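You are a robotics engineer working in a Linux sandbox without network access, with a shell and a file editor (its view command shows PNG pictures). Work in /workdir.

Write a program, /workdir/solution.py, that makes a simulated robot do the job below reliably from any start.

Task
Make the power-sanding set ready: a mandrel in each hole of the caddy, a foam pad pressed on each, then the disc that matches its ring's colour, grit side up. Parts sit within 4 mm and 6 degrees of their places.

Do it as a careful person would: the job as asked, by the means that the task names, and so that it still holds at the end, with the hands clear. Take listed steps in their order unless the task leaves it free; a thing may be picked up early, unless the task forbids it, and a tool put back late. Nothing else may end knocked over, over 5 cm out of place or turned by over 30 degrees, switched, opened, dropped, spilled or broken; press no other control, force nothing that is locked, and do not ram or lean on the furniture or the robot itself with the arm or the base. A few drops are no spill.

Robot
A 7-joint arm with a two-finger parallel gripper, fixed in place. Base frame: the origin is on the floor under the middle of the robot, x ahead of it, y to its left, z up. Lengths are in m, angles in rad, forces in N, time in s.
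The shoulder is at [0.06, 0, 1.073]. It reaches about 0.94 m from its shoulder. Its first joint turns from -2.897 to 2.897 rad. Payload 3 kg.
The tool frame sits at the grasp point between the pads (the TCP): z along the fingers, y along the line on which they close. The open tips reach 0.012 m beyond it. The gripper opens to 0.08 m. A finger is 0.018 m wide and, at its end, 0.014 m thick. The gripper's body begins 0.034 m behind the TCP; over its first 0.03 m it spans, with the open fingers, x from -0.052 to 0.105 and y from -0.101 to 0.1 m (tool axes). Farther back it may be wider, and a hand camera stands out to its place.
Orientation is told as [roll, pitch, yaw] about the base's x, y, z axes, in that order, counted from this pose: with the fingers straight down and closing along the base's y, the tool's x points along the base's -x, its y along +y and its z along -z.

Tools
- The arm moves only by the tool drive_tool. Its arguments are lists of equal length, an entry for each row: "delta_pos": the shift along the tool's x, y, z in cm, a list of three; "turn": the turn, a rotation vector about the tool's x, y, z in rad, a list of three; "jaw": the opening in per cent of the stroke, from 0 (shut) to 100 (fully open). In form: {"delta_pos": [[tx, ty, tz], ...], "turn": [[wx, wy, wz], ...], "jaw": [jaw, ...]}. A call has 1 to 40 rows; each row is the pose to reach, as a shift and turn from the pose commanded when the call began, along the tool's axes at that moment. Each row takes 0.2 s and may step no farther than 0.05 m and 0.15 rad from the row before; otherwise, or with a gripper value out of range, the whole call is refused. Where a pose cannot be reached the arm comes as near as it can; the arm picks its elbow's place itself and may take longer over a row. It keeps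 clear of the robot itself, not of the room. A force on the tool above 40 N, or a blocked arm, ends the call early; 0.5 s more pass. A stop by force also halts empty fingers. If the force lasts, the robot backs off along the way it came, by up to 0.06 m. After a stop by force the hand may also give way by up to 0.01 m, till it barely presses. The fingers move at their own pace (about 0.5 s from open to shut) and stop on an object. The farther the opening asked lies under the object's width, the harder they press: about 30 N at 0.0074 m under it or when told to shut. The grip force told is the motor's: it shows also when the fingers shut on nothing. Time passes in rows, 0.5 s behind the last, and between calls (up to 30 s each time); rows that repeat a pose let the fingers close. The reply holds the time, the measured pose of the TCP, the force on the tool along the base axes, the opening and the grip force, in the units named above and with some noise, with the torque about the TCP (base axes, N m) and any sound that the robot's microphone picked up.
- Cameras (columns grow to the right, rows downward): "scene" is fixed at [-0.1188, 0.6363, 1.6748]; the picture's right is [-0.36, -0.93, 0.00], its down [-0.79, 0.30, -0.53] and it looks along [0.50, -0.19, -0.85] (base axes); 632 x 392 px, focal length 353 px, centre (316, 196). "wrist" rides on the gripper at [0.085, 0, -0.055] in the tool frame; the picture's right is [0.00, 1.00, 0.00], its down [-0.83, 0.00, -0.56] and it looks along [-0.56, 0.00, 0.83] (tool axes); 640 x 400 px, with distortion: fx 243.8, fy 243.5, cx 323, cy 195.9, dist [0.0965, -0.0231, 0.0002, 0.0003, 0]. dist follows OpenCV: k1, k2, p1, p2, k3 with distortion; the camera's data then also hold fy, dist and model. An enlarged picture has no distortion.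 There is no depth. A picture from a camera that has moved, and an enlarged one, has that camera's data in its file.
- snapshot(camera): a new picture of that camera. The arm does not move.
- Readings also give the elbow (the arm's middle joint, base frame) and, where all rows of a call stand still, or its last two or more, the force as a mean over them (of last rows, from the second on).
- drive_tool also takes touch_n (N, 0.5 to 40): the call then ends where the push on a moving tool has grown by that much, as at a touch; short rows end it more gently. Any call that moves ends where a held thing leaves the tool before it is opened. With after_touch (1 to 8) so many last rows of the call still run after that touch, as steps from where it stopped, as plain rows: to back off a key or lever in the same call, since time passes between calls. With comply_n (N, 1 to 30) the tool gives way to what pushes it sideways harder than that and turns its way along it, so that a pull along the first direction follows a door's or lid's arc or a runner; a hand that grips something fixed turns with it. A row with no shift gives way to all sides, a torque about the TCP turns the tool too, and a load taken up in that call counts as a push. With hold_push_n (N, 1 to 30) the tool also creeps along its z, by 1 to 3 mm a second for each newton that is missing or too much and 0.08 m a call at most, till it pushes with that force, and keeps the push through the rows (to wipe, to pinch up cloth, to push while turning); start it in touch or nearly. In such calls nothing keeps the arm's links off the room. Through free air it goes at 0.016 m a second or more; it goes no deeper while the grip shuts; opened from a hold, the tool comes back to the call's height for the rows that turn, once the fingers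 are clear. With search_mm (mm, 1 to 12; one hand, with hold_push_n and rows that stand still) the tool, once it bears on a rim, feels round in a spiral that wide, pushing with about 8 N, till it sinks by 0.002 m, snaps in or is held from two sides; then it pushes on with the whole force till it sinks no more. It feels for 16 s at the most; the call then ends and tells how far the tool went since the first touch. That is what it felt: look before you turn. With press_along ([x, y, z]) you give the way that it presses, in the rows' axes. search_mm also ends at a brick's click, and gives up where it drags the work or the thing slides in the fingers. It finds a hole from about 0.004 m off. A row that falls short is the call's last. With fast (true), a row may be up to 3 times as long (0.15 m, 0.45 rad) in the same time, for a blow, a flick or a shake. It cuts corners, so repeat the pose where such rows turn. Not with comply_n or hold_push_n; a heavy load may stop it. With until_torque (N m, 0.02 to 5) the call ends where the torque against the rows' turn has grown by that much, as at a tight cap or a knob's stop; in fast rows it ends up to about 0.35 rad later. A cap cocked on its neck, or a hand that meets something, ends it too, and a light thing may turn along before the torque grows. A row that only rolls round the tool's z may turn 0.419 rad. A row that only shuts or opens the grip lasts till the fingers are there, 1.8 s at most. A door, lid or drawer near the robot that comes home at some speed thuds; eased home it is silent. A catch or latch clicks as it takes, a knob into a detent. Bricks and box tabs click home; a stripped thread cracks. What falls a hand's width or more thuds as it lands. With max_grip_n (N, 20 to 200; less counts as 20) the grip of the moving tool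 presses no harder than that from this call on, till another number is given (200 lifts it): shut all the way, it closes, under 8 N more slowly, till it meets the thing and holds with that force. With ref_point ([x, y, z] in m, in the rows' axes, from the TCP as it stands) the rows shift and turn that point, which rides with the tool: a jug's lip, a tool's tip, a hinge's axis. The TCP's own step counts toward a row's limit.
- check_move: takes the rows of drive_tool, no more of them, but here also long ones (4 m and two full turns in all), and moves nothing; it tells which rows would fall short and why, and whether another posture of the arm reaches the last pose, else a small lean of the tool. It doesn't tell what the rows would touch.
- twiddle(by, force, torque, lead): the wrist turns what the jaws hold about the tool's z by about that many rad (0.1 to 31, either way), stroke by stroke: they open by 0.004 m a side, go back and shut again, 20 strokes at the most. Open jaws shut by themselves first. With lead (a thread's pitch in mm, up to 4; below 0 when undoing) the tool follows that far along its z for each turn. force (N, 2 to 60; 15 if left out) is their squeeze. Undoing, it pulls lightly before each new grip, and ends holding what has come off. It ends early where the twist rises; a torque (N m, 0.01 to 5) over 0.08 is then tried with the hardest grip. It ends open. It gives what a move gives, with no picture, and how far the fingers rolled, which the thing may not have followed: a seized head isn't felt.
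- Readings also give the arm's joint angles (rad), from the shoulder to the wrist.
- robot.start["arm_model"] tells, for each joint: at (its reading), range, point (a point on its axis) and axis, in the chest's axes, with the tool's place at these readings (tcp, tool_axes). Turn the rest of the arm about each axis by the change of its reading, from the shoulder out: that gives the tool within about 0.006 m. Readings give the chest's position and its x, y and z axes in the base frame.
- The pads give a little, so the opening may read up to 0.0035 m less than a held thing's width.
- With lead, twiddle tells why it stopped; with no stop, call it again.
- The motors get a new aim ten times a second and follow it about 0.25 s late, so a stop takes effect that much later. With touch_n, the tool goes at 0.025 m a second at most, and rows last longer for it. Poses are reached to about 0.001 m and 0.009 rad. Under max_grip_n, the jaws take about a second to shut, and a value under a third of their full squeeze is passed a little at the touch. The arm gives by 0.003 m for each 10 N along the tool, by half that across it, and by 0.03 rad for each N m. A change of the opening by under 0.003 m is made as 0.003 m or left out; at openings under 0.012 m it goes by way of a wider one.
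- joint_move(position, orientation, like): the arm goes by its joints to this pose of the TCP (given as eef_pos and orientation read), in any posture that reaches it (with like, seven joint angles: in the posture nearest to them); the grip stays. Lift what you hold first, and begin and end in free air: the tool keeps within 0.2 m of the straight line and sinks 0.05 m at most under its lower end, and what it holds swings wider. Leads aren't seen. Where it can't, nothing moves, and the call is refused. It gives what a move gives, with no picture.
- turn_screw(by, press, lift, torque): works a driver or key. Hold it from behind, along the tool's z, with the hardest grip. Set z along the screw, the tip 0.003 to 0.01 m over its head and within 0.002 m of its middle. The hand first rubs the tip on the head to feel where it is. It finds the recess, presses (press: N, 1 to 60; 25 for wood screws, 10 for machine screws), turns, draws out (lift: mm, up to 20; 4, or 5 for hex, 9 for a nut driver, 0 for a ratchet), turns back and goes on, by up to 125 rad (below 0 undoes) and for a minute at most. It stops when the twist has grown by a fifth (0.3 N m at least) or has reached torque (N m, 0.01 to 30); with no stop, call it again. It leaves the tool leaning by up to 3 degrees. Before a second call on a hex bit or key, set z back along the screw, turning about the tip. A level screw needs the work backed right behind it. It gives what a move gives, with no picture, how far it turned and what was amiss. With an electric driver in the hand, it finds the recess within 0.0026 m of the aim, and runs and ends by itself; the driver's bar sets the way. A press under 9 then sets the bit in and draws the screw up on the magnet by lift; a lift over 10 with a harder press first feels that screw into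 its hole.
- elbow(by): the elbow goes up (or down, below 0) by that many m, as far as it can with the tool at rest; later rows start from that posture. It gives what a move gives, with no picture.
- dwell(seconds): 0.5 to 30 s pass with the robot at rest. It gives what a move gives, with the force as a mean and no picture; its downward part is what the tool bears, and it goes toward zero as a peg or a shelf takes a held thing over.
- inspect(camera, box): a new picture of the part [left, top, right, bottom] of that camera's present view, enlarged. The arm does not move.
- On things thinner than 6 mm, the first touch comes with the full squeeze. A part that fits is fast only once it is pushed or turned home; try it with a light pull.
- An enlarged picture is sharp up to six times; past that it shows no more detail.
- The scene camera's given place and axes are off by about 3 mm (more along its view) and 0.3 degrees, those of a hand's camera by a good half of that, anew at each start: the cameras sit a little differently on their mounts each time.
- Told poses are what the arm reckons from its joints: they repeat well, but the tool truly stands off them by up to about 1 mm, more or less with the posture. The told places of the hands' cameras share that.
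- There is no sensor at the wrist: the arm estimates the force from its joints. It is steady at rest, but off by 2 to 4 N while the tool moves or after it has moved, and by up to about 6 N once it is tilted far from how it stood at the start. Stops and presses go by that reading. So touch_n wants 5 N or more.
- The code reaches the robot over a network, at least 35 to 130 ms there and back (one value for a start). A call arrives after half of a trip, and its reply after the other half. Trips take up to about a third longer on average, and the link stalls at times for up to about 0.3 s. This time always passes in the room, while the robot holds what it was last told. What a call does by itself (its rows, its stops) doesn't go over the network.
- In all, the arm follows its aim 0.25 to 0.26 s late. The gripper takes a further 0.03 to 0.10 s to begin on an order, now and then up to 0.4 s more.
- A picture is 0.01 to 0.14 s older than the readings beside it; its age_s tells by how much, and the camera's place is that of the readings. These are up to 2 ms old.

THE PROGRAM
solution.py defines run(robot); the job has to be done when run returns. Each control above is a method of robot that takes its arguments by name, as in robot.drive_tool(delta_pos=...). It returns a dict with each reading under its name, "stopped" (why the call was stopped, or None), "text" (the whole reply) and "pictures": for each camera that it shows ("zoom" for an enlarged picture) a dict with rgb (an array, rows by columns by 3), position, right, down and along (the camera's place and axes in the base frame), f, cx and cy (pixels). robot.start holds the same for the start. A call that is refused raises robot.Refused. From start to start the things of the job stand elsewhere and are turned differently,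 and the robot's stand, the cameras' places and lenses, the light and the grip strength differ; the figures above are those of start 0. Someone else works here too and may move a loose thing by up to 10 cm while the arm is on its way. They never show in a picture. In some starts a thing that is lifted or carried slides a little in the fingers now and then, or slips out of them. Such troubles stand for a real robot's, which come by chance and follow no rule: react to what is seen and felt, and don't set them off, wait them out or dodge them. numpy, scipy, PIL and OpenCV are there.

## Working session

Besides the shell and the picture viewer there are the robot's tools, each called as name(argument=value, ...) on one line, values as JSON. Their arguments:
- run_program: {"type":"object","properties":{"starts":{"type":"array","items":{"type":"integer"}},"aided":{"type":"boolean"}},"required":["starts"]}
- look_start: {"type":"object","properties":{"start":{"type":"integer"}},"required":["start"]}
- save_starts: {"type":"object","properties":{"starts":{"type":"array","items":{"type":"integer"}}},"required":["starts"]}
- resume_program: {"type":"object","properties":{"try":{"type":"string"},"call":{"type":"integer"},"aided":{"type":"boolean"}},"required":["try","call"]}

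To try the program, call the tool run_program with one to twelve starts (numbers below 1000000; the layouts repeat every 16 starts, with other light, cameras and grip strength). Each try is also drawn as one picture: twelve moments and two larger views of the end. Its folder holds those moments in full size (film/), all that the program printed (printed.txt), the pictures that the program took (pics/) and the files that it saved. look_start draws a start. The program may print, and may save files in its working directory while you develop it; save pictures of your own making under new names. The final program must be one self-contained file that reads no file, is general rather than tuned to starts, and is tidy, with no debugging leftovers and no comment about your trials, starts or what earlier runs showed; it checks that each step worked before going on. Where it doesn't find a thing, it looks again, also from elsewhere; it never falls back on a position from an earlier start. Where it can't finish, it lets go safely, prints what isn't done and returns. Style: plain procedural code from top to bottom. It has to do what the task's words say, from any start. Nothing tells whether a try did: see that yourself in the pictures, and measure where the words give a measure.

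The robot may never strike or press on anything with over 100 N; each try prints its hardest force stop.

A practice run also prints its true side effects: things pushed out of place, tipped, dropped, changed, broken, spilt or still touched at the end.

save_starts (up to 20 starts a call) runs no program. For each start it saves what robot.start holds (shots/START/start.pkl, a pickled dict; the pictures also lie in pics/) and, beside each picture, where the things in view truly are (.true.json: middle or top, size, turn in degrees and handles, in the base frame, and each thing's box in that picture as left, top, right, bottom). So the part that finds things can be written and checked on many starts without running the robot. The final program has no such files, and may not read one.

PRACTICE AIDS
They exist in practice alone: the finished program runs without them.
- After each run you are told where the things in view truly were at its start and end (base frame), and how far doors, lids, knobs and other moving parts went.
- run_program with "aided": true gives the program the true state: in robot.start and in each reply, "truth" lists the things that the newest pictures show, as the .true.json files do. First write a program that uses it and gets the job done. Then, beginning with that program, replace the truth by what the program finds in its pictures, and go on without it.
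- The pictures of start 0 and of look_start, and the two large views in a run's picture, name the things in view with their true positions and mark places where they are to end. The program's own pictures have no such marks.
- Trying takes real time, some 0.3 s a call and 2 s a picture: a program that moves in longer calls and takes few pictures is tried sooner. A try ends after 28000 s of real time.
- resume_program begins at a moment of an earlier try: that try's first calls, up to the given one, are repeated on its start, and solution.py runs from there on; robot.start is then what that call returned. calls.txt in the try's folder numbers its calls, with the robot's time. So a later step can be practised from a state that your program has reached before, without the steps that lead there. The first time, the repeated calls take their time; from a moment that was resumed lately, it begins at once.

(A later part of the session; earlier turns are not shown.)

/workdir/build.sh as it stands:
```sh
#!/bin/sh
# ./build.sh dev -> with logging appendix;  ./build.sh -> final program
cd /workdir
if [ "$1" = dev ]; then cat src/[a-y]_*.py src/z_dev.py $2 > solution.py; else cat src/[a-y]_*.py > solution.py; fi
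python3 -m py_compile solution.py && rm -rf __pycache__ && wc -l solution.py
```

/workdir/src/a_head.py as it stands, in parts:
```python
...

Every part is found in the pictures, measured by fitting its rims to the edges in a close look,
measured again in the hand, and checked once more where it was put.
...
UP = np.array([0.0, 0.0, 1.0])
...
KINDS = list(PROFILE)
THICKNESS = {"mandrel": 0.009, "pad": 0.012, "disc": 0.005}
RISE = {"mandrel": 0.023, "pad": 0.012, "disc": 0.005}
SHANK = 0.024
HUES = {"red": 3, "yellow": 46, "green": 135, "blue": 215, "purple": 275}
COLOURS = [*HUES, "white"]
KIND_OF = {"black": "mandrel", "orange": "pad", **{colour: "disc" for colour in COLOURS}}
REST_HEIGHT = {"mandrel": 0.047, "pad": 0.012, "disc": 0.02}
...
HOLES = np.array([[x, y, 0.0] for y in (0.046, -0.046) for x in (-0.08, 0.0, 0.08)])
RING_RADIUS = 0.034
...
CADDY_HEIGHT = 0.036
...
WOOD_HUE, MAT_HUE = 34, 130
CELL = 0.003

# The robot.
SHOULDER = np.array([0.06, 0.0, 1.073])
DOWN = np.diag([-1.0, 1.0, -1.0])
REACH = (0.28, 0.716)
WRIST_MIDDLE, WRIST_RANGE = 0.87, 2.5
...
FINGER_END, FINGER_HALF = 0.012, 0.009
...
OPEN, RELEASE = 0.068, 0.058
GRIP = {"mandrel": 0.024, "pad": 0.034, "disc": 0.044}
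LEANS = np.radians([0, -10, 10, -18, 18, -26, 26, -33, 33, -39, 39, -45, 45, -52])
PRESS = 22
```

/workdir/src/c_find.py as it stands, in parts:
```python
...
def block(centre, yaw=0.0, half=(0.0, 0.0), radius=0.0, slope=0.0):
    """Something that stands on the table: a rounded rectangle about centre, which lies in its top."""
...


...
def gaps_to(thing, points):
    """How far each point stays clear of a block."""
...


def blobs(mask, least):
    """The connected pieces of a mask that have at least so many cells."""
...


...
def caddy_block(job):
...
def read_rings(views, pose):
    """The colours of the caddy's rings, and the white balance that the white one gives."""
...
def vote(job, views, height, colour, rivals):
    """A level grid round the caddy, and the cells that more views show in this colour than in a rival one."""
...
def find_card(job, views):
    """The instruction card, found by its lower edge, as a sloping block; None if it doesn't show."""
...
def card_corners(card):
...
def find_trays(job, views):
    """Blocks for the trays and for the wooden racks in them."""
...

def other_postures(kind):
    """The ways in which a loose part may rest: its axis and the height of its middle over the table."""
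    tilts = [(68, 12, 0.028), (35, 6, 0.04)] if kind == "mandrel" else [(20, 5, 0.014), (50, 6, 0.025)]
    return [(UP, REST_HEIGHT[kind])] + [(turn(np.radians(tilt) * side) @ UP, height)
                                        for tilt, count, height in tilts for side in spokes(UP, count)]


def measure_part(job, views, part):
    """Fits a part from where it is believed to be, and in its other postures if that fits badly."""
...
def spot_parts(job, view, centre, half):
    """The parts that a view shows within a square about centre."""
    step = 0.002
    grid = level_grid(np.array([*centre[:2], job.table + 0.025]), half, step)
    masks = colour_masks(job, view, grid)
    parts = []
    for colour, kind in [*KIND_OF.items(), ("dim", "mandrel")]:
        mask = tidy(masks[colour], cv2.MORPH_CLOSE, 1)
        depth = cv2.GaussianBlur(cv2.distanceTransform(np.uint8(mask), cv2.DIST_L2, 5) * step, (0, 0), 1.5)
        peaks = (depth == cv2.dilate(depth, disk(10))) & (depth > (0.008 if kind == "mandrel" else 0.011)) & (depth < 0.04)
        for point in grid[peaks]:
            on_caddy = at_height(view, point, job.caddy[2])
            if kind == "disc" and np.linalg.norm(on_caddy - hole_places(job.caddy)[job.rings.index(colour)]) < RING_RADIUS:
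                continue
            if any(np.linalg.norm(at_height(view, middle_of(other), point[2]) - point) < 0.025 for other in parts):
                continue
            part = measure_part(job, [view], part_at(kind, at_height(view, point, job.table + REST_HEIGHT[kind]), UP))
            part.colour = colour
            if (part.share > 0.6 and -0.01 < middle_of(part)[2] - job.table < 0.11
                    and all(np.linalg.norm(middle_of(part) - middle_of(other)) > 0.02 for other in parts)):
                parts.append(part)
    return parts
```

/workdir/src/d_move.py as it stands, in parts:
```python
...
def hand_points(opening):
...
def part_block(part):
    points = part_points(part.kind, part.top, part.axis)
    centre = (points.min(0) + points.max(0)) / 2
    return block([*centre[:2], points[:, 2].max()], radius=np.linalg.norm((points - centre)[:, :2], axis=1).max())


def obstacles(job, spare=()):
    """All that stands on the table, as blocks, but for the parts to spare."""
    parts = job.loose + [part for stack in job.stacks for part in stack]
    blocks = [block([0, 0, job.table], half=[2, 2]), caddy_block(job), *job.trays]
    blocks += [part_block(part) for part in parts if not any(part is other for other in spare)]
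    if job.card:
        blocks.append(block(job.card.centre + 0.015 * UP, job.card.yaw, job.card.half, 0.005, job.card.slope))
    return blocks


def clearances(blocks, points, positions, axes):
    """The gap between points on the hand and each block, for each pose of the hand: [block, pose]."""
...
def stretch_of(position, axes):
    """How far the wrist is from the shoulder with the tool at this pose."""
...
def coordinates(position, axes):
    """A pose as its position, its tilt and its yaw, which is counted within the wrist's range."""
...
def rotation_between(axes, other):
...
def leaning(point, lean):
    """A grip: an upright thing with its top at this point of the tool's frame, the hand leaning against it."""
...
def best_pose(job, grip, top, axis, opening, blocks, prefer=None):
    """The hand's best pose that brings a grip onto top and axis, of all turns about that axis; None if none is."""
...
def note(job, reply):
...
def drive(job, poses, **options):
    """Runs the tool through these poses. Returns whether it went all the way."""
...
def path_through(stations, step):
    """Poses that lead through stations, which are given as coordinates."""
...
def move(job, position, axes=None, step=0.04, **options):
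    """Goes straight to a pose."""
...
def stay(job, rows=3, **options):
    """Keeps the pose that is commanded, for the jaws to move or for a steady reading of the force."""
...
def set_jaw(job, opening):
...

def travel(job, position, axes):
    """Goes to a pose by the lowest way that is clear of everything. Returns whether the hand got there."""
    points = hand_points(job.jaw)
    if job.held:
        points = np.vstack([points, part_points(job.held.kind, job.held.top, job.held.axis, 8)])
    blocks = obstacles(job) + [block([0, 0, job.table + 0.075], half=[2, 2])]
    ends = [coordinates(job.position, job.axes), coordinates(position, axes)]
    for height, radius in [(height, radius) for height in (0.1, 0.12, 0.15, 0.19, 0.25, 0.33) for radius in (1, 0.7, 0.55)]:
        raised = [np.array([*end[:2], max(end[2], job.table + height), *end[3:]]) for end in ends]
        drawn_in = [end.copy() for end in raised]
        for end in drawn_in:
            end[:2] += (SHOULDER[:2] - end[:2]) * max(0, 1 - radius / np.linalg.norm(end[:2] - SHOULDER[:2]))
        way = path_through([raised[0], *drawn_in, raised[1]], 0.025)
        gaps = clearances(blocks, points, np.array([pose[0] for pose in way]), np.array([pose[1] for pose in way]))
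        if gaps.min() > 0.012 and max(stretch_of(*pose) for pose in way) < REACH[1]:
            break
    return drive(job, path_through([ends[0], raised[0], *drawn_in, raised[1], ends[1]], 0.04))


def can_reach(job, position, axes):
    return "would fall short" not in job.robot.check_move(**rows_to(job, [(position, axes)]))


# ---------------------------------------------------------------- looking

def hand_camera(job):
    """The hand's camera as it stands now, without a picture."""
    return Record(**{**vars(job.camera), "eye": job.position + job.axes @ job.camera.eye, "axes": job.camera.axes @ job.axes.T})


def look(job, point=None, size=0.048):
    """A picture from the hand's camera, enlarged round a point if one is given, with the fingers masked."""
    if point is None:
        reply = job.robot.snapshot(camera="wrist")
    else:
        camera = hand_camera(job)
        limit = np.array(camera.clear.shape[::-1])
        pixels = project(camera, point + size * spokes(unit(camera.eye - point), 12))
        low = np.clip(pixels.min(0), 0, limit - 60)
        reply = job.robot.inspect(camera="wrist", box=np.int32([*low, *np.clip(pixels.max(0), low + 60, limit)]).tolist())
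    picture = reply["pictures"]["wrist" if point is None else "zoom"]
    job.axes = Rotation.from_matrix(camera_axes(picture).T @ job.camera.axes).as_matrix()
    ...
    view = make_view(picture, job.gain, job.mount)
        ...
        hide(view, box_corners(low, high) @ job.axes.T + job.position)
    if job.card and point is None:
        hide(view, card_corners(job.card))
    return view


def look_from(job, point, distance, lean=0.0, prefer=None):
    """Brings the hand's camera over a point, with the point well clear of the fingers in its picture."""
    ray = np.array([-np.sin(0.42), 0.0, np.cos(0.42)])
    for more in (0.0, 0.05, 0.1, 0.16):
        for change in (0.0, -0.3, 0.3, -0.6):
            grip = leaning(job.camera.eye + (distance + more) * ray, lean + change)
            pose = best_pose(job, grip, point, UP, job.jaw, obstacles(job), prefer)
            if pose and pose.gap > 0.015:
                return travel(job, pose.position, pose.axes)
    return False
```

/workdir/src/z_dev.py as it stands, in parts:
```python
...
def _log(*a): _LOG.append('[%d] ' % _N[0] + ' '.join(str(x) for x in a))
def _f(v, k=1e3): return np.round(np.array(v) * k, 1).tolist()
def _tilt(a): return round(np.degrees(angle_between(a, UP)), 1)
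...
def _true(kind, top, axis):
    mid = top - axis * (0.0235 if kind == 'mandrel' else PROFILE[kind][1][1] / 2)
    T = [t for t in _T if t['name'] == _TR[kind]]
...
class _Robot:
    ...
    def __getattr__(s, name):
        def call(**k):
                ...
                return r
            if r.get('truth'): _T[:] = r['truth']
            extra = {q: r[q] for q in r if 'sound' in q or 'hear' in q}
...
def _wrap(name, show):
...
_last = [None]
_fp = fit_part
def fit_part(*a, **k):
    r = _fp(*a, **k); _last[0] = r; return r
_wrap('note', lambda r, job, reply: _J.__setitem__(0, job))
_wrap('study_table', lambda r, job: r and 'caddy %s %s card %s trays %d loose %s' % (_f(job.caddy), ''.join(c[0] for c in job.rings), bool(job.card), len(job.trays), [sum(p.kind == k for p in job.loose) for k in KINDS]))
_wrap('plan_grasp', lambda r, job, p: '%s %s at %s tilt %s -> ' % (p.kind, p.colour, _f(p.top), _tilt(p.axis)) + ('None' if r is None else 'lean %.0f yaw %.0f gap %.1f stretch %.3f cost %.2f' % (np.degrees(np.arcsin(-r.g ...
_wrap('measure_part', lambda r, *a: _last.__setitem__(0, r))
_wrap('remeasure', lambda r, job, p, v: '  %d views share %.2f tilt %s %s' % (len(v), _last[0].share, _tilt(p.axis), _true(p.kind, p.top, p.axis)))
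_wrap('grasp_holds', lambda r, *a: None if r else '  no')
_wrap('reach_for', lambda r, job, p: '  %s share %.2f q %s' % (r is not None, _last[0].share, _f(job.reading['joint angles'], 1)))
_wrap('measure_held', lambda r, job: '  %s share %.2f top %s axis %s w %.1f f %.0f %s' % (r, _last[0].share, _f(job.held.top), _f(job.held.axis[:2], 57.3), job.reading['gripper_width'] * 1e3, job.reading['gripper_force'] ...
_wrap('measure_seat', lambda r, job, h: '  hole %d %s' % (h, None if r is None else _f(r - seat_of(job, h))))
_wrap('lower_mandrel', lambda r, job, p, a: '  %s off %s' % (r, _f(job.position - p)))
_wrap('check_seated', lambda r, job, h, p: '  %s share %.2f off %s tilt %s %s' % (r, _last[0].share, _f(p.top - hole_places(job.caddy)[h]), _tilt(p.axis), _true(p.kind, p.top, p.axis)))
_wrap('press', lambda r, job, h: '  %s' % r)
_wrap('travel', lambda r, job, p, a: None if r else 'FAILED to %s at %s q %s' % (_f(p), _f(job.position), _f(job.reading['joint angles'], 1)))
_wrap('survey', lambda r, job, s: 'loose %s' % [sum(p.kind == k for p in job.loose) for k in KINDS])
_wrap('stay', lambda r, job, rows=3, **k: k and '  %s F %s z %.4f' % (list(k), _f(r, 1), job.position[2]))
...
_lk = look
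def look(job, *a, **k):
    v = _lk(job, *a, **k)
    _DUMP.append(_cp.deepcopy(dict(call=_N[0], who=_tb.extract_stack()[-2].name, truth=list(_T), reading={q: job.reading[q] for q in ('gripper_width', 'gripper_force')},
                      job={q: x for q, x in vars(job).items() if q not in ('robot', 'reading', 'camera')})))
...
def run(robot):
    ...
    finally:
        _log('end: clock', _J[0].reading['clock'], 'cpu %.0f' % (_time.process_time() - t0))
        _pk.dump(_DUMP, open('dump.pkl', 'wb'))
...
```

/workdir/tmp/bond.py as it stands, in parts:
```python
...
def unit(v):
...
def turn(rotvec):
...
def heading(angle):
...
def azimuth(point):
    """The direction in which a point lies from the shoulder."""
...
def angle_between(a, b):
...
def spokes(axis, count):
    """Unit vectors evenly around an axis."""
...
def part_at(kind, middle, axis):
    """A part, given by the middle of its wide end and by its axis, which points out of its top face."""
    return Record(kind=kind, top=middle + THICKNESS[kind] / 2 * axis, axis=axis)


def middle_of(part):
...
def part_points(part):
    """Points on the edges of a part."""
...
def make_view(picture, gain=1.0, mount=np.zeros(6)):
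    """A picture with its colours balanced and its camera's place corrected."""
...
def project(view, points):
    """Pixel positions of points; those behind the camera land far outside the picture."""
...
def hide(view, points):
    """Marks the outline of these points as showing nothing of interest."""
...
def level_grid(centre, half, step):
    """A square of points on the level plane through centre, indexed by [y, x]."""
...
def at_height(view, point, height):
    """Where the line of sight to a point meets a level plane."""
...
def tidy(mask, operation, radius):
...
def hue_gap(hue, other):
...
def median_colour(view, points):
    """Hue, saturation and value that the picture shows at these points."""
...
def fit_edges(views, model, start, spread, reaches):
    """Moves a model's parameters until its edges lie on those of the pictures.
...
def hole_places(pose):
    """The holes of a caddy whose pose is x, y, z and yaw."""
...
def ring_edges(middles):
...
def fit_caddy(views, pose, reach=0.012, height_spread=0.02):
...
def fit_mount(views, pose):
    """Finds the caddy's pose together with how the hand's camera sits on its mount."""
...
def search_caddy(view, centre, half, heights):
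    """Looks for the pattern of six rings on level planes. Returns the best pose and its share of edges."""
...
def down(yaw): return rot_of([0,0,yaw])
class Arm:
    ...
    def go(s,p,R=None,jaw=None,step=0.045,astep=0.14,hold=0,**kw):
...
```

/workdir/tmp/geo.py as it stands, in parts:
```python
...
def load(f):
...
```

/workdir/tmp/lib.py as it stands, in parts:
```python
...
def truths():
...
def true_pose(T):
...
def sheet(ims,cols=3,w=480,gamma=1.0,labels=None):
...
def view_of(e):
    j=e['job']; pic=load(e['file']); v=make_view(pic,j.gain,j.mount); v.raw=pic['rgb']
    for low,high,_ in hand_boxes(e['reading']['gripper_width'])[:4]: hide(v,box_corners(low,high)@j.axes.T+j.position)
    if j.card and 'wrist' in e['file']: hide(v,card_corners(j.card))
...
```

```bash
cd /workdir && cp -r src tmp/src_old && python3 - <<'E'
import re
p='src/a_head.py'; s=open(p).read()
s=s.replace("PRESS = 22\n","PRESS = 15\n")
s=s.replace("""CELL = 0.003
""","""CELL = 0.003

# Overviews: the direction from the caddy's, the distance from the shoulder and the hand's lean.
STATIONS = [((0.0, 0.6, -0.3), (0.55, 0.6, -0.22), (0.5, 0.54, -0.55), (-0.5, 0.54, -0.55), (-0.55, 0.6, -0.22)),
            ((0.0, 0.54, -0.55), (0.35, 0.7, -0.1), (0.85, 0.58, -0.4), (-0.35, 0.7, -0.1), (-0.85, 0.58, -0.4))]
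""")
open(p,'w').write(s)

p='src/c_find.py'; s=open(p).read()
s=s.replace('''def other_postures(kind):''','''def find_table(job, views):
    """The outline of the table's top, as far as the views show it."""
    grid, wood = vote(job, views, 0.0, "wood", ["black"])
    wood = tidy(tidy(wood, cv2.MORPH_OPEN, 3), cv2.MORPH_CLOSE, 0.03 / CELL)
    return cv2.convexHull(np.float32(grid[max(blobs(wood, 1), key=np.sum)][:, :2]))


def inside_table(job, point):
    """How far a point lies within the table's outline."""
    return cv2.pointPolygonTest(job.outline, (float(point[0]), float(point[1])), True)


def face_colour(view, part):
    """The colour of the face that a part turns to the camera."""
    hue, saturation, value = median_colour(view, middle_of(part) + 0.016 * spokes(part.axis, 24))
    if saturation < 0.24 or value < 0.15:
        return "black" if value < 0.42 else "white"
    return min([*HUES.items(), ("orange", WOOD_HUE)], key=lambda colour: hue_gap(hue, colour[1]))[0]


def other_postures(kind):''')
s=s.replace('''            on_caddy = at_height(view, point, job.caddy[2])
            if kind == "disc" and np.linalg.norm(on_caddy - hole_places(job.caddy)[job.rings.index(colour)]) < RING_RADIUS:
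                continue
            if any(np.linalg.norm(at_height(view, middle_of(other), point[2]) - point) < 0.025 for other in parts):
                continue
            part = measure_part(job, [view], part_at(kind, at_height(view, point, job.table + REST_HEIGHT[kind]), UP))
            part.colour = colour
            if (part.share > 0.6 and -0.01 < middle_of(part)[2] - job.table < 0.11
                    and all(np.linalg.norm(middle_of(part) - middle_of(other)) > 0.02 for other in parts)):
                parts.append(part)
''','''            hole = job.rings.index(colour) if kind == "disc" else None
            if (inside_table(job, point) < -0.03
                    or any(np.linalg.norm(at_height(view, middle_of(other), point[2]) - point) < 0.025 for other in parts)
                    or (kind == "disc" and len(job.stacks[hole]) < 2
                        and np.linalg.norm(at_height(view, point, job.caddy[2]) - hole_places(job.caddy)[hole]) < RING_RADIUS)):
                continue
            part = measure_part(job, [view], part_at(kind, at_height(view, point, job.table + REST_HEIGHT[kind]), UP))
            part.colour = face_colour(view, part)
            if (part.share > 0.6 and KIND_OF[part.colour] == kind and -0.01 < middle_of(part)[2] - job.table < 0.11
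                    and all(np.linalg.norm(middle_of(part) - middle_of(other)) > 0.02 for other in parts)):
                parts.append(part)
''')
open(p,'w').write(s)

p='src/d_move.py'; s=open(p).read()
s=s.replace("points = part_points(part.kind, part.top, part.axis)","points = part_points(part)")
s=s.replace('''    blocks = [block([0, 0, job.table], half=[2, 2]), caddy_block(job), *job.trays]
''','''    blocks = [block([0, 0, job.table], half=[2, 2]), *job.trays]
    if job.caddy is not None:
        blocks.append(caddy_block(job))
''')
a=s.index('def travel('); b=s.index('def can_reach(')
s=s[:a]+'''def travel(job, position, axes):
    """Goes to a pose by the lowest way that is clear of everything. Returns whether the hand got there."""
    points = np.vstack([hand_points(job.jaw), part_points(job.held)]) if job.held else hand_points(job.jaw)
    blocks = obstacles(job) + [block([0, 0, job.table + 0.07], half=[2, 2])]
    ends = [coordinates(job.position, job.axes), coordinates(position, axes)]
    best = None
    for height, radius in [(height, radius) for height in (0.1, 0.12, 0.15, 0.19, 0.25, 0.33) for radius in (1, 0.7, 0.55)]:
        raised = [np.array([*end[:2], max(end[2], job.table + min(height, 0.15)), *end[3:]]) for end in ends]
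        drawn_in = [np.array([*end[:2], max(end[2], job.table + height), *end[3:]]) for end in ends]
        for end in drawn_in:
            end[:2] += (SHOULDER[:2] - end[:2]) * max(0, 1 - radius / np.linalg.norm(end[:2] - SHOULDER[:2]))
        stations = [raised[0], *drawn_in, raised[1]]
        way = path_through(stations, 0.025)
        gaps = clearances(blocks, points, np.array([pose[0] for pose in way]), np.array([pose[1] for pose in way]))
        margin = min(gaps.min() - 0.012, REACH[1] + 0.002 - max(stretch_of(*pose) for pose in way)) - 0.005 * height
        if best is None or margin > best[0]:
            best = margin, stations
        if margin > 0:
            break
    return drive(job, path_through([ends[0], *best[1], ends[1]], 0.04))


def rise(job, direction, radius=0.56, lean=-0.22):
    """Brings the hand high over the table, above everything on it."""
    position = np.array([*(SHOULDER + radius * heading(direction))[:2], job.table + 0.39])
    travel(job, position, turn(direction * UP) @ DOWN @ turn([0, -lean, 0]))


def mend_posture(job):
    """If the arm has wound itself round its first joint, unwinds it high over the table."""
    direction = azimuth(job.position)
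    if abs(job.reading["joint angles"][0] - direction) > 1.2:
        rise(job, direction)
        try:
            note(job, job.robot.joint_move(position=job.reading["eef_pos"], orientation=job.reading["orientation"],
                                           like=[direction, 0.2, 0.0, 1.6, 0.0, 1.5, 0.0]))
        except job.robot.Refused:
            pass


'''+s[b:]
s=s.replace('''    if job.card and point is None:
        hide(view, card_corners(job.card))
    return view
''','''    if job.card and point is None:
        hide(view, card_corners(job.card))
    return view


def without(view, parts):
    """A view with these parts masked."""
    view = Record(**{**vars(view), "clear": view.clear.copy()})
    for part in parts:
        hide(view, part_points(part))
    return view


def in_hand(job):
    """The held part, in the base frame, as a list: empty if there is none."""
    held = job.held
    return [Record(kind=held.kind, top=job.position + job.axes @ held.top, axis=job.axes @ held.axis)] if held else []
''')
open(p,'w').write(s)
E
cat > src/e_job.py <<'E'


# ---------------------------------------------------------------- getting to know the table

def overview(job, direction, radius=0.56, lean=-0.22):
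    mend_posture(job)
    rise(job, direction, radius, lean)
    return look(job)


def locate_caddy(job):
    """The caddy's rough pose from the first pictures, else from a look round with the hand; or None."""
    centre, heights = SHOULDER + [0.4, 0.1, 0.0], np.arange(0.66, 0.92, 0.03)
    for camera in ("scene", "wrist"):
        pose, share = search_caddy(make_view(job.robot.start["pictures"][camera]), centre, 0.75, heights)
        if share > 0.7:
            return pose
    for direction in azimuth(job.position) + np.array([0, -0.6, -1.2, -1.8, 0.6, 1.2]):
        pose, share = search_caddy(overview(job, np.clip(direction, -2, 2)), centre, 0.75, heights)
        if share > 0.7:
            return pose
    return None


def set_caddy(job, pose):
    job.caddy, job.table = pose, pose[2] - CADDY_HEIGHT


def follow_caddy(job, view):
    """Checks the caddy's place, and follows it with what stands on it if it has moved. Returns whether it was seen."""
    view = without(view, in_hand(job))

    def fit(pose):
        stacked = [Record(kind=kind, top=top_at(place, kind), axis=UP)
                   for place, stack in zip(hole_places(pose), job.stacks) for kind in KINDS[:len(stack)]]
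        return fit_caddy([without(view, stacked)], pose, 0.005, 0.001)

    pose, share = fit(job.caddy)
    if share < 0.7:
        pose, share = fit(search_caddy(view, job.caddy, 0.3, [job.caddy[2]])[0])
    if share < 0.7:
        return False
    pose[2:] = job.caddy[2], job.caddy[3] + (pose[3] - job.caddy[3] + np.pi / 2) % np.pi - np.pi / 2
    shifts = hole_places(pose) - hole_places(job.caddy)
    if np.linalg.norm(shifts, axis=1).max() > 0.002:
        job.caddy = pose
        for shift, stack in zip(shifts, job.stacks):
            for part in stack:
                part.top = part.top + shift
    return True


def take_stock(job, view, centre, half):
    """Brings the list of loose parts up to date with what a view shows."""
    for part in spot_parts(job, view, centre, half):
        middle = middle_of(part)
        seated = [other for stack in job.stacks for other in stack if other.kind == part.kind]
        if any(np.linalg.norm(at_height(view, middle, other.top[2]) - other.top) < 0.015 for other in seated):
            continue
        same = [other for other in job.loose if other.kind == part.kind and np.linalg.norm(middle_of(other) - middle) < 0.035]
        if not same:
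            job.loose.append(part)
        elif np.linalg.norm((middle_of(same[0]) - middle)[:2]) > 0.01 and part.share > 0.8:
            vars(same[0]).update(vars(part))


def survey(job):
    """Looks over the whole table, from other places each time, and lists the trays and the loose parts anew."""
    job.surveys += 1
    views = [overview(job, azimuth(job.caddy) + direction, radius, lean)
             for direction, radius, lean in STATIONS[(job.surveys - 1) % len(STATIONS)]]
    follow_caddy(job, views[0])
    if job.outline is None:
        job.outline, job.trays = find_table(job, views), find_trays(job, views)
    job.loose = []
    for view in views:
        take_stock(job, view, view.eye, 0.4)


def study_table(job):
    """Finds the caddy, the colours of its rings, the card and the camera's true place. Returns whether it could."""
    pose = locate_caddy(job)
    if pose is None:
        return False
    set_caddy(job, pose)
    move(job, np.array([*job.position[:2], max(job.position[2], job.table + 0.36)]))
    ahead = azimuth(pose)
    view = overview(job, ahead)
    pose, share = search_caddy(view, pose, 0.3, pose[2] + np.array([-0.03, 0.0, 0.03]))
    if share < 0.7:
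        return False
    set_caddy(job, pose)
    job.rings, job.gain = read_rings([view], pose)
    views = [look(job)]
    for radius in (0.62, 0.7):
        views.append(overview(job, ahead, radius))
        job.card = find_card(job, views)
        if job.card:
            break

    views = []
    for yaw, lean in ((-1.2, 0.0), (0.0, 0.25), (0.0, -0.45), (1.4, 0.0), (2.8, 0.0)):
        look_from(job, pose[:3], 0.25, lean, yaw)
        views.append(look(job))
    pose, mount, share = fit_mount(views, pose)
    if share < 0.8:
        return False
    set_caddy(job, pose)
    job.mount = mount
    job.rings, gain = read_rings(views, pose)
    job.gain = job.gain * gain
    return True


def forget(job, part):
    job.loose = [other for other in job.loose if other is not part]


# ---------------------------------------------------------------- picking up

def grip_for(kind, lean, flat):
    """Where a part sits in the leaning hand. If it lies flat, the fingertips stay above its underside."""
    if not flat:
        grip = leaning([0, 0, {"mandrel": 0.003, "pad": 0.006, "disc": 0.0065}[kind]], lean)
        depth = THICKNESS[kind] / 2
    else:
        grip = leaning([0.004 * np.sign(lean) if kind == "disc" else 0, 0, 0.008], lean)
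        depth = (THICKNESS[kind] - {"mandrel": 0.001, "pad": 0.0028, "disc": 0.001}[kind]
                 - (FINGER_END - grip.top[2]) * np.cos(lean) - (FINGER_HALF - abs(grip.top[0])) * abs(np.sin(lean)))
    grip.top += depth * grip.axis
    return grip


def top_at(place, kind):
    """Where the top of a part belongs over the hole at this place."""
    return place + sum(RISE[other] for other in KINDS[:KINDS.index(kind) + 1]) * UP


def seat_of(job, hole):
    """Where the top of the next part at a hole belongs."""
    stack = job.stacks[hole]
    return (stack[-1].top if stack else hole_places(job.caddy)[hole]) + RISE[KINDS[len(stack)]] * UP


def holes_for(job, part):
    """The holes that are ready for this part, the farthest first."""
    holes = [hole for hole, stack in enumerate(job.stacks)
             if len(stack) == KINDS.index(part.kind) and (part.kind != "disc" or job.rings[hole] == part.colour)]
    return sorted(holes, key=lambda hole: -np.linalg.norm(seat_of(job, hole) - SHOULDER))


def plan_placing(job, part, grip):
    """The best pose, with its hole, in which the hand can seat a part that it holds in this grip; or None."""
    poses = []
    for hole in holes_for(job, part):
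        pose = best_pose(job, grip, seat_of(job, hole), UP, RELEASE, obstacles(job, [part, *job.stacks[hole]]))
        if pose:
            pose.hole, pose.cost = hole, pose.cost + job.misses[hole]
            poses.append(pose)
            if pose.cost < 0.4:
                break
    return min(poses, key=lambda pose: pose.cost, default=None)


def plan_grasp(job, part):
    """The best pose in which to take a part: if possible one that lets it be seated without a new grip. Or None."""
    best = None
    for flat in {"mandrel": [False], "pad": [True], "disc": [False, True]}[part.kind]:
        if part.kind == "disc" and not flat and not 0.018 < part.top[2] - job.table < 0.03:
            continue
        for lean in LEANS:
            cost = 1.5 * lean ** 2 + 0.5 * flat
            if best and cost > best.cost:
                break
            grip = grip_for(part.kind, lean, flat)
            grasp = best_pose(job, grip, part.top, part.axis, OPEN, obstacles(job, [part]))
            if grasp is None or (best and cost + grasp.cost > best.cost):
                continue
            placing = plan_placing(job, part, grip)
            grasp.grip, grasp.cost = grip, cost + grasp.cost + (placing.cost if placing else 8)
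            if best is None or grasp.cost < best.cost:
                best = grasp
    return best


def remeasure(job, part, views):
    """Measures a loose part anew, by the last two views if they agree. Returns whether it is still there."""
    fit = measure_part(job, views[-2:], part)
    if fit.share < 0.75 and len(views) > 1:
        fit = max(fit, measure_part(job, views[-1:], part), key=lambda fit: fit.share)
    colour = face_colour(views[-1], fit)
    if fit.share < 0.55 or KIND_OF[colour] != part.kind:
        return False
    part.top, part.axis, part.colour = fit.top, fit.axis, colour
    return True


def aligned(job, grip, top, axis):
    """The pose nearest to the hand's present one that brings a grip onto top and axis."""
    now = job.axes @ grip.axis
    side = np.cross(now, axis)
    axes = turn(side * angle_between(now, axis) / max(np.linalg.norm(side), 1e-9)) @ job.axes
    return top - axes @ grip.top, axes


def grasp_holds(job, part, grasp):
    """Whether a planned grasp still suits the part as it was last measured."""
    position, axes = aligned(job, grasp.grip, part.top, part.axis)
    gap = clearances(obstacles(job, [part]), hand_points(OPEN), position[None], axes[None]).min()
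    return (np.linalg.norm(position - grasp.position) < 0.02 and np.linalg.norm(rotation_between(axes, grasp.axes)) < 0.15
            and gap > min(grasp.gap, 0.002) - 0.002 and stretch_of(position, axes) < REACH[1] + 0.002)


def reach_for(job, part, views):
    """Brings the open fingers round a loose part, measuring it on the way down. Returns the grip, or None."""
    for _ in range(5):
        grasp = plan_grasp(job, part)
        if grasp is None:
            return None
        if not (travel(job, grasp.position + 0.05 * UP - 0.05 * grasp.axes[:, 2], grasp.axes)
                and can_reach(job, grasp.position, grasp.axes)):
            job.out_of_reach.append(grasp)
            mend_posture(job)
            continue
        for height in (0.03, 0.0):
            views.append(look(job, middle_of(part)))
            if not remeasure(job, part, views):
                forget(job, part)
                return None
            if not grasp_holds(job, part, grasp):
                break
            position, axes = aligned(job, grasp.grip, part.top, part.axis)
            move(job, position + height * UP, axes, touch_n=8)
        else:
            seen = fit_part([look(job, middle_of(part))], part, 0.004, (0.004, 0.004, 0.001, 0.03, 0.03))
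            if seen.share > 0.5 and np.linalg.norm(job.position - position) < 0.004:
                move(job, position + (seen.top - part.top) * [1, 1, 0], axes)
                return grasp.grip
            move(job, job.position + 0.06 * UP)
    return None


def is_holding(job):
    return job.reading["gripper_width"] > job.jaw + 0.0008 and job.reading["gripper_force"] > 2.5


def measure_held(job):
    """Measures how the part sits in the fingers. Returns whether it is still held."""
    part = in_hand(job)[0]
    view = look(job, middle_of(part), 0.038)
    part = in_hand(job)[0]
    across, width, spread = job.axes[:, 1], None, (0.0005, 0.0005, 0.003, 0.06, 0.03)
    if part.kind != "disc":
        width = job.reading["gripper_width"] + 0.0004 + 2e-5 * job.reading["gripper_force"]
        spread = (0.0004, 0.0005, 0.003, 0.005, 0.01)
    best = fit_part([view], part, 0.003, spread, across, width)
    if best.share < 0.85:
        stay(job, 2)
        aside = np.cross(across, unit(part.top - view.eye))
        for shift, tilt in [(shift, tilt) for tilt in (0, -0.2, 0.2, -0.45, 0.45) for shift in (0, -0.003, 0.003)]:
            start = part_at(part.kind, middle_of(part) + shift * aside, turn(tilt * across) @ part.axis)
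            fit = fit_part([view], start, 0.004, (0.002, 0.0005, 0.004, spread[3], 0.1), across, width)
            if fit.share > best.share + 0.06:
                best = fit
    if best.share > 0.45:
        job.held.top, job.held.axis = (best.top - job.position) @ job.axes, best.axis @ job.axes
    return is_holding(job)


def pick_up(job, part, views):
    """Takes a loose part and lifts it. Returns whether the fingers closed on it."""
    grip = reach_for(job, part, views)
    if grip is None:
        return False
    set_jaw(job, GRIP[part.kind])
    if not is_holding(job):
        let_go(job)
        return False
    forget(job, part)
    job.held = Record(kind=part.kind, colour=part.colour, top=grip.top, axis=grip.axis)
    move(job, job.position + 0.06 * UP, step=0.02)
    return True


def let_go(job):
    job.held = None
    set_jaw(job, RELEASE)
    move(job, job.position + 0.05 * UP, step=0.025)
    job.jaw = OPEN


def free_spot(job):
    """A place on the bare table, within easy reach, that has room all round."""
    spots = level_grid(np.array([*job.position[:2], job.table]), 0.6, 0.02).reshape(-1, 3)
    spots = spots[np.abs(np.linalg.norm((spots - SHOULDER)[:, :2], axis=1) - 0.6) < 0.15]
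    room = np.min([gaps_to(thing, spots - UP) for thing in obstacles(job)[1:]]
                  + [[inside_table(job, spot) - 0.03 for spot in spots]], axis=0)
    return spots[np.argmax(np.minimum(room, 0.1) - 0.05 * np.linalg.norm(spots - job.position, axis=1))]


def set_aside(job):
    """Sets the held part down on a free spot, as nearly upright as the hand can turn it, and lets go."""
    spot = free_spot(job)
    for axis in [UP] + [turn(np.radians(tilt) * side) @ UP for tilt in (25, 50, 68, 85, 110, 145, 180) for side in spokes(UP, 8)]:
        part = part_at(job.held.kind, spot, axis)
        top = part.top + (job.table - part_points(part)[:, 2].min()) * UP
        pose = best_pose(job, job.held, top, axis, RELEASE, obstacles(job))
        if pose and travel(job, pose.position + 0.05 * UP, pose.axes):
            move(job, pose.position, pose.axes, 0.01, touch_n=6)
            break
    let_go(job)


# ---------------------------------------------------------------- seating

def measure_seat(job, hole):
    """Where the held part's top belongs at a hole, by a close look at the ring or the topmost part; or None."""
    stack, place = job.stacks[hole], hole_places(job.caddy)[hole]
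    view = look(job, stack[-1].top if stack else place, 0.05)
    view = without(view, in_hand(job))
    if stack:
        fit = fit_part([view], Record(kind=stack[-1].kind, top=stack[-1].top, axis=UP), 0.003, (0.004, 0.004, 0.0015, 0.02, 0.02))
        place, share = fit.top - (stack[-1].top - stack[0].top) * [0.5, 0.5, 0], fit.share
    else:
        place, share = fit_edges([view], lambda values, _: ring_edges([values]), place,
                                 [0.005, 0.005, 0.0015], np.geomspace(0.005, 0.0005, 7))
    return place + RISE[KINDS[len(stack)]] * UP if share > 0.5 else None


def lower_mandrel(job, position, axes):
    """Puts the held mandrel's shank into the hole under it, feeling for the hole if it bears on the rim.

    Returns whether the shank is in.
    """
    entry = position + (SHANK - 0.005) * UP
    free = stay(job, 2)
    move(job, entry, axes, 0.004)
    if stay(job, 2)[2] - free[2] > 4.5:
        move(job, job.position + 0.002 * UP)
        stay(job, 4, hold_push_n=8, search_mm=5, press_along=(-UP @ job.axes).tolist())
    if job.position[2] < entry[2] + 0.002:
        move(job, np.array([*job.position[:2], position[2] - 0.001]), step=0.005, touch_n=10)
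    return job.position[2] < entry[2] - 0.005


def seat(job):
    """Carries the held part to its place and sets it down there. Returns the hole, or None."""
    lift = (SHANK if job.held.kind == "mandrel" else 0.0) * UP
    for _ in range(4):
        pose = measure_held(job) and plan_placing(job, job.held, job.held)
        if not pose:
            return None
        arrived = travel(job, pose.position + lift + 0.03 * UP - 0.055 * pose.axes[:, 2], pose.axes)
        if not is_holding(job):
            return None
        if not (arrived and can_reach(job, pose.position, pose.axes)):
            job.out_of_reach.append(pose)
            continue
        planned = seat_of(job, pose.hole)
        if not follow_caddy(job, look(job)):
            look_from(job, job.caddy[:3], 0.3)
            follow_caddy(job, look(job))
            continue
        if np.linalg.norm(seat_of(job, pose.hole) - planned) > 0.015:
            continue
        top = measure_seat(job, pose.hole)
        if top is None:
            job.misses[pose.hole] += 1
            continue
        for height in (0.012, 0.004):
            if not measure_held(job):
                return None
            position, axes = aligned(job, job.held, top, UP)
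            move(job, position + lift + height * UP, axes, 0.025)
        if job.held.kind != "mandrel":
            move(job, position - 0.001 * UP, axes, 0.002, touch_n=6)
            return pose.hole
        move(job, position + lift + 0.003 * UP, axes)
        if lower_mandrel(job, position, axes):
            return pose.hole
        move(job, np.array([*job.position[:2], position[2] + SHANK + 0.02]), step=0.01)
    return None


def is_seated(job, hole, part):
    """Measures a part at a hole, from elsewhere too if in doubt. Returns whether it sits straight in its place."""
    place = top_at(hole_places(job.caddy)[hole], part.kind)
    for prefer in (None, 0.0, 1.6):
        if prefer is not None:
            look_from(job, place, 0.16, 0.0, prefer)
            follow_caddy(job, look(job))
            place = top_at(hole_places(job.caddy)[hole], part.kind)
        view = look(job, place)
        fit = fit_part([view], Record(kind=part.kind, top=place, axis=UP), 0.004, (0.004, 0.004, 0.003, 0.05, 0.05))
        if (fit.share > 0.6 and face_colour(view, fit) == part.colour and np.linalg.norm((fit.top - place)[:2]) < 0.003
                and abs(fit.top[2] - place[2]) < 0.003 and angle_between(fit.axis, UP) < np.radians(4.5)):
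            part.top, part.axis = fit.top, fit.axis
            return True
    return False


def press(job, hole):
    """Presses the topmost part at a hole with the shut fingertips. Returns whether the full push was felt."""
    part = job.stacks[hole][-1]
    for lean in LEANS[:7]:
        grip = leaning([0, 0, FINGER_END], lean)
        pose = best_pose(job, grip, part.top - 0.001 * UP, UP, 0.0, obstacles(job, job.stacks[hole]))
        if pose and pose.cost < 1.5:
            break
    else:
        return False
    pose.position += FINGER_HALF * abs(np.sin(lean)) * UP
    job.jaw = 0.0
    travel(job, pose.position + 0.035 * UP, pose.axes)
    move(job, pose.position + 0.007 * UP, pose.axes)
    free = stay(job, 3)
    move(job, pose.position, pose.axes, 0.004)
    stay(job, 14, hold_push_n=PRESS, press_along=(-UP @ job.axes).tolist())
    push, sunk = stay(job, 3)[2] - free[2], pose.position[2] - job.position[2]
    move(job, pose.position + 0.01 * UP, step=0.002)
    job.jaw = OPEN
    move(job, pose.position + 0.07 * UP, step=0.02)
    return push > 0.8 * PRESS and abs(sunk) < 0.004


def make_fast(job, hole, part):
    """Checks a part that lies at a hole and presses it on. Returns whether it is in its place and fast."""
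    if not is_seated(job, hole, part):
        return False
    forget(job, part)
    job.stacks[hole].append(part)
    if part.kind == "mandrel" or (any(press(job, hole) for _ in range(3)) and is_seated(job, hole, part)):
        return True
    job.stacks[hole].pop()
    return False


def fit_one(job, part):
    """Takes one loose part to its place, makes it fast and checks it."""
    job.attempts.append(middle_of(part))
    mend_posture(job)
    look_from(job, middle_of(part), 0.19)
    take_stock(job, look(job), part.top, 0.18)
    views = [look(job, middle_of(part), 0.055)]
    if not remeasure(job, part, views):
        forget(job, part)
        return
    for hole in holes_for(job, part):
        if np.linalg.norm(seat_of(job, hole) - part.top) < 0.005 and make_fast(job, hole, part):
            return
    if not pick_up(job, part, views):
        return
    hole = seat(job)
    if hole is None and is_holding(job):
        set_aside(job)
    else:
        let_go(job)
    if hole is None or not make_fast(job, hole, part):
        survey(job)


def next_part(job, kind):
    """The loose part to take next: one that lies on the caddy, then those that need room for a leaning hand."""
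    def rank(part):
        tries = sum(np.linalg.norm(place - middle_of(part)) < 0.02 for place in job.attempts)
        awkward = angle_between(part.axis, UP) + 5 * max(0.0, np.linalg.norm((part.top - SHOULDER)[:2]) - 0.77)
        return tries, gaps_to(caddy_block(job), part.top - UP) > 0, -awkward if awkward > 0.15 else np.linalg.norm(part.top - job.caddy[:3])

    parts = [part for part in job.loose if part.kind == kind and holes_for(job, part) and rank(part)[0] < 4]
    return min(parts, key=rank, default=None)


def fit_all(job, kind):
    """Fits parts of one kind until no hole is ready for one, or until none can be found."""
    searches = 0
    while any(len(stack) == KINDS.index(kind) for stack in job.stacks) and searches < 3 and len(job.attempts) < 60:
        part = next_part(job, kind)
        if part is None:
            searches += 1
            survey(job)
        else:
            fit_one(job, part)


def check_stacks(job):
    """Looks at the top of every stack once more, and strikes off what is no longer in its place."""
    for hole, stack in enumerate(job.stacks):
        if stack and look_from(job, stack[-1].top, 0.16) and not is_seated(job, hole, stack[-1]):
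            stack.pop()


def run(robot):
    job = Record(robot=robot, jaw=OPEN, held=None, gain=1.0, mount=np.zeros(6), table=robot.start["eef_pos"][2] - 0.3,
                 caddy=None, card=None, outline=None, trays=[], loose=[], stacks=[[] for _ in HOLES],
                 misses=[0 for _ in HOLES], out_of_reach=[], attempts=[], surveys=0)
    note(job, robot.start)
    job.camera = make_view(robot.start["pictures"]["wrist"])
    job.camera.eye, job.camera.axes = (job.camera.eye - job.position) @ job.axes, job.camera.axes @ job.axes
    if not any(study_table(job) for _ in range(3)):
        print("Not done: the caddy was not found.")
        return
    survey(job)
    for _ in range(2):
        for kind in KINDS:
            fit_all(job, kind)
        check_stacks(job)
        if all(len(stack) == len(KINDS) for stack in job.stacks):
            break
    rise(job, azimuth(job.caddy))
    for colour, stack in zip(job.rings, job.stacks):
        if len(stack) < len(KINDS):
            print(f"Not done: the {colour} ring lacks its {', '.join(KINDS[len(stack):])}.")
E
python3 - <<'E'
p='/workdir/src/z_dev.py'; s=open(p).read()
s=s.replace("PROFILE[kind][1][1] / 2","THICKNESS[kind] / 2")
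s=s.replace("_wrap('study_table', lambda r, job: r and 'caddy %s %s card %s trays %d loose %s' % (_f(job.caddy), ''.join(c[0] for c in job.rings), bool(job.card), len(job.trays), [sum(p.kind == k for p in job.loose) for k in KINDS]))",
"_wrap('study_table', lambda r, job: 'FAILED' if not r else 'caddy %s %s card %s' % (_f(job.caddy), ''.join(c[0] for c in job.rings), bool(job.card)))")
s=s.replace("""_wrap('measure_part', lambda r, *a: _last.__setitem__(0, r))
_wrap('remeasure', lambda r, job, p, v: '  %d views share %.2f tilt %s %s' % (len(v), _last[0].share, _tilt(p.axis), _true(p.kind, p.top, p.axis)))""",
"""_wrap('measure_part', lambda r, *a: _last.__setitem__(0, r))
_hsv = [None]
_wrap('median_colour', lambda r, *a: _hsv.__setitem__(0, np.round(r, 2).tolist()))
_wrap('remeasure', lambda r, job, p, v: '  %s %s %d views share %.2f at %s tilt %s hsv %s %s' % (r, p.colour, len(v), _last[0].share, _f(p.top), _tilt(p.axis), _f(_hsv[0], 1) if not r else '', _true(p.kind, p.top, p.axis)))""")
s=s.replace("_wrap('reach_for', lambda r, job, p:","_wrap('reach_for', lambda r, job, p, v:")
s=s.replace("_wrap('check_seated', lambda r, job, h, p: '  %s share %.2f off %s tilt %s %s' % (r, _last[0].share, _f(p.top - hole_places(job.caddy)[h]), _tilt(p.axis), _true(p.kind, p.top, p.axis)))",
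"_wrap('is_seated', lambda r, job, h, p: '  %s hole %d share %.2f off %s tilt %s %s' % (r, h, _last[0].share, _f(_last[0].top - top_at(hole_places(job.caddy)[h], p.kind)), _tilt(_last[0].axis), _true(p.kind, _last[0].top, _last[0].axis)))")
s=s.replace("_wrap('survey', lambda r, job, s: 'loose %s' % [sum(p.kind == k for p in job.loose) for k in KINDS])",
"""_wrap('survey', lambda r, job: 'loose %s stacks %s trays %d' % ([sum(p.kind == k for p in job.loose) for k in KINDS], [len(s) for s in job.stacks], len(job.trays)))
_cs = [None]
_wrap('fit_caddy', lambda r, *a: _cs.__setitem__(0, r))
_wrap('follow_caddy', lambda r, job, v: '  %s share %.2f moved %.1f' % (r, _cs[0][1], 1e3 * np.linalg.norm(hole_places(_cs[0][0]) - hole_places(job.caddy), axis=1).max()) + (' NOW %s' % _f(job.caddy) if _cs[0][0] is job.caddy else ''))
_wrap('set_aside', lambda r, job: 'at %s' % _f(job.position))
_wrap('seat', lambda r, job: None if r is not None else 'FAILED holding %s at %s' % (is_holding(job), _f(job.position)))
_wrap('mend_posture', lambda r, job: None)""")
s=s.replace("            if r.get('truth'):","            if name == 'joint_move': _log('  JOINT_MOVE', r['joint angles'])\n            if r.get('truth'):")
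s=s.replace("_wrap('measure_held', lambda r, job: '  %s share %.2f","_wrap('measure_held', lambda r, job: '  %s%s share %.2f").replace("%s' % (r, _last[0].share, _f(job.held.top)","%s' % (r, ' MULTI' if _nf[0] > 1 else '', _best[0], _f(job.held.top)")
s=s.replace("""def fit_part(*a, **k):
    r = _fp(*a, **k); _last[0] = r; return r""","""_nf = [0]; _best = [0]
def fit_part(*a, **k):
    r = _fp(*a, **k); _last[0] = r; _nf[0] += 1; _best[0] = max(_best[0], r.share); return r""")
s=s.replace("    v = _lk(job, *a, **k)\n","    v = _lk(job, *a, **k); _nf[0] = 0; _best[0] = 0\n")
s=s.replace("""        _log('end: clock',""","""        _log('stacks', [len(s) for s in _J[0].stacks])
        _log('end: clock',""")
open(p,'w').write(s)
E
./build.sh dev; cd tmp; cat > t8.py <<'E'
from lib import *
ims=[]
for d,T in truths():
    ws=sorted(glob.glob(d+'pics/*wrist.png'))
    cal=[make_view(load(f)) for f in ws[4:9]]
    pose,m,sh=fit_mount(cal,true_pose(T))
    rings,gain=read_rings(cal,pose)
    job=Record(rings=rings,caddy=pose,table=pose[2]-CADDY_HEIGHT,stacks=[[]]*6)
    vs=[make_view(load(f),gain,m) for f in ws[1:4]]
    for v in vs: v.clear[262:,:235]=0; v.clear[262:,405:]=0
    card=find_card(job,vs)
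    for v in vs: hide(v,card_corners(card))
    job.outline=find_table(job,vs)
    pic=load(sorted(glob.glob(d+'pics/*scene.png'))[1]); v=make_view(pic); im=pic['rgb'].copy()
    o=job.outline[:,0]; cv2.polylines(im,[np.int32(project(v,np.c_[o,np.full(len(o),.74)]))],True,(255,0,255),2)
    ims.append(im)
    job.loose=[]
    for v in vs: take_stock(job,v,v.eye,0.45)
    print(d[-8:],[sum(p.kind==k for p in job.loose) for k in KINDS],sorted(p.colour[0] for p in job.loose if p.kind=='disc')==sorted(c[0] for c in COLOURS),'%.3f'%min(inside_table(job,t['centre']) for t in T))
sheet(ims,4,360,0.8)
E
python3 t8.py
```

```text
1382 solution.py
_start0/ [5, 6, 6] True 0.049
_start1/ [7, 5, 6] True 0.040
_start2/ [7, 6, 6] True 0.035
_start3/ [7, 6, 6] True 0.036
_start4/ [6, 6, 6] True 0.034
_start5/ [6, 6, 6] True 0.056
_start6/ [6, 6, 6] True 0.059
_start8/ [7, 6, 6] True 0.044
_start9/ [5, 6, 6] True 0.051
start10/ [6, 5, 6] True 0.042
start11/ [5, 5, 6] True 0.040
start12/ [7, 6, 6] True 0.049
start13/ [6, 6, 6] True 0.040
start14/ [8, 6, 6] True 0.033
start15/ [8, 6, 6] True 0.033
```

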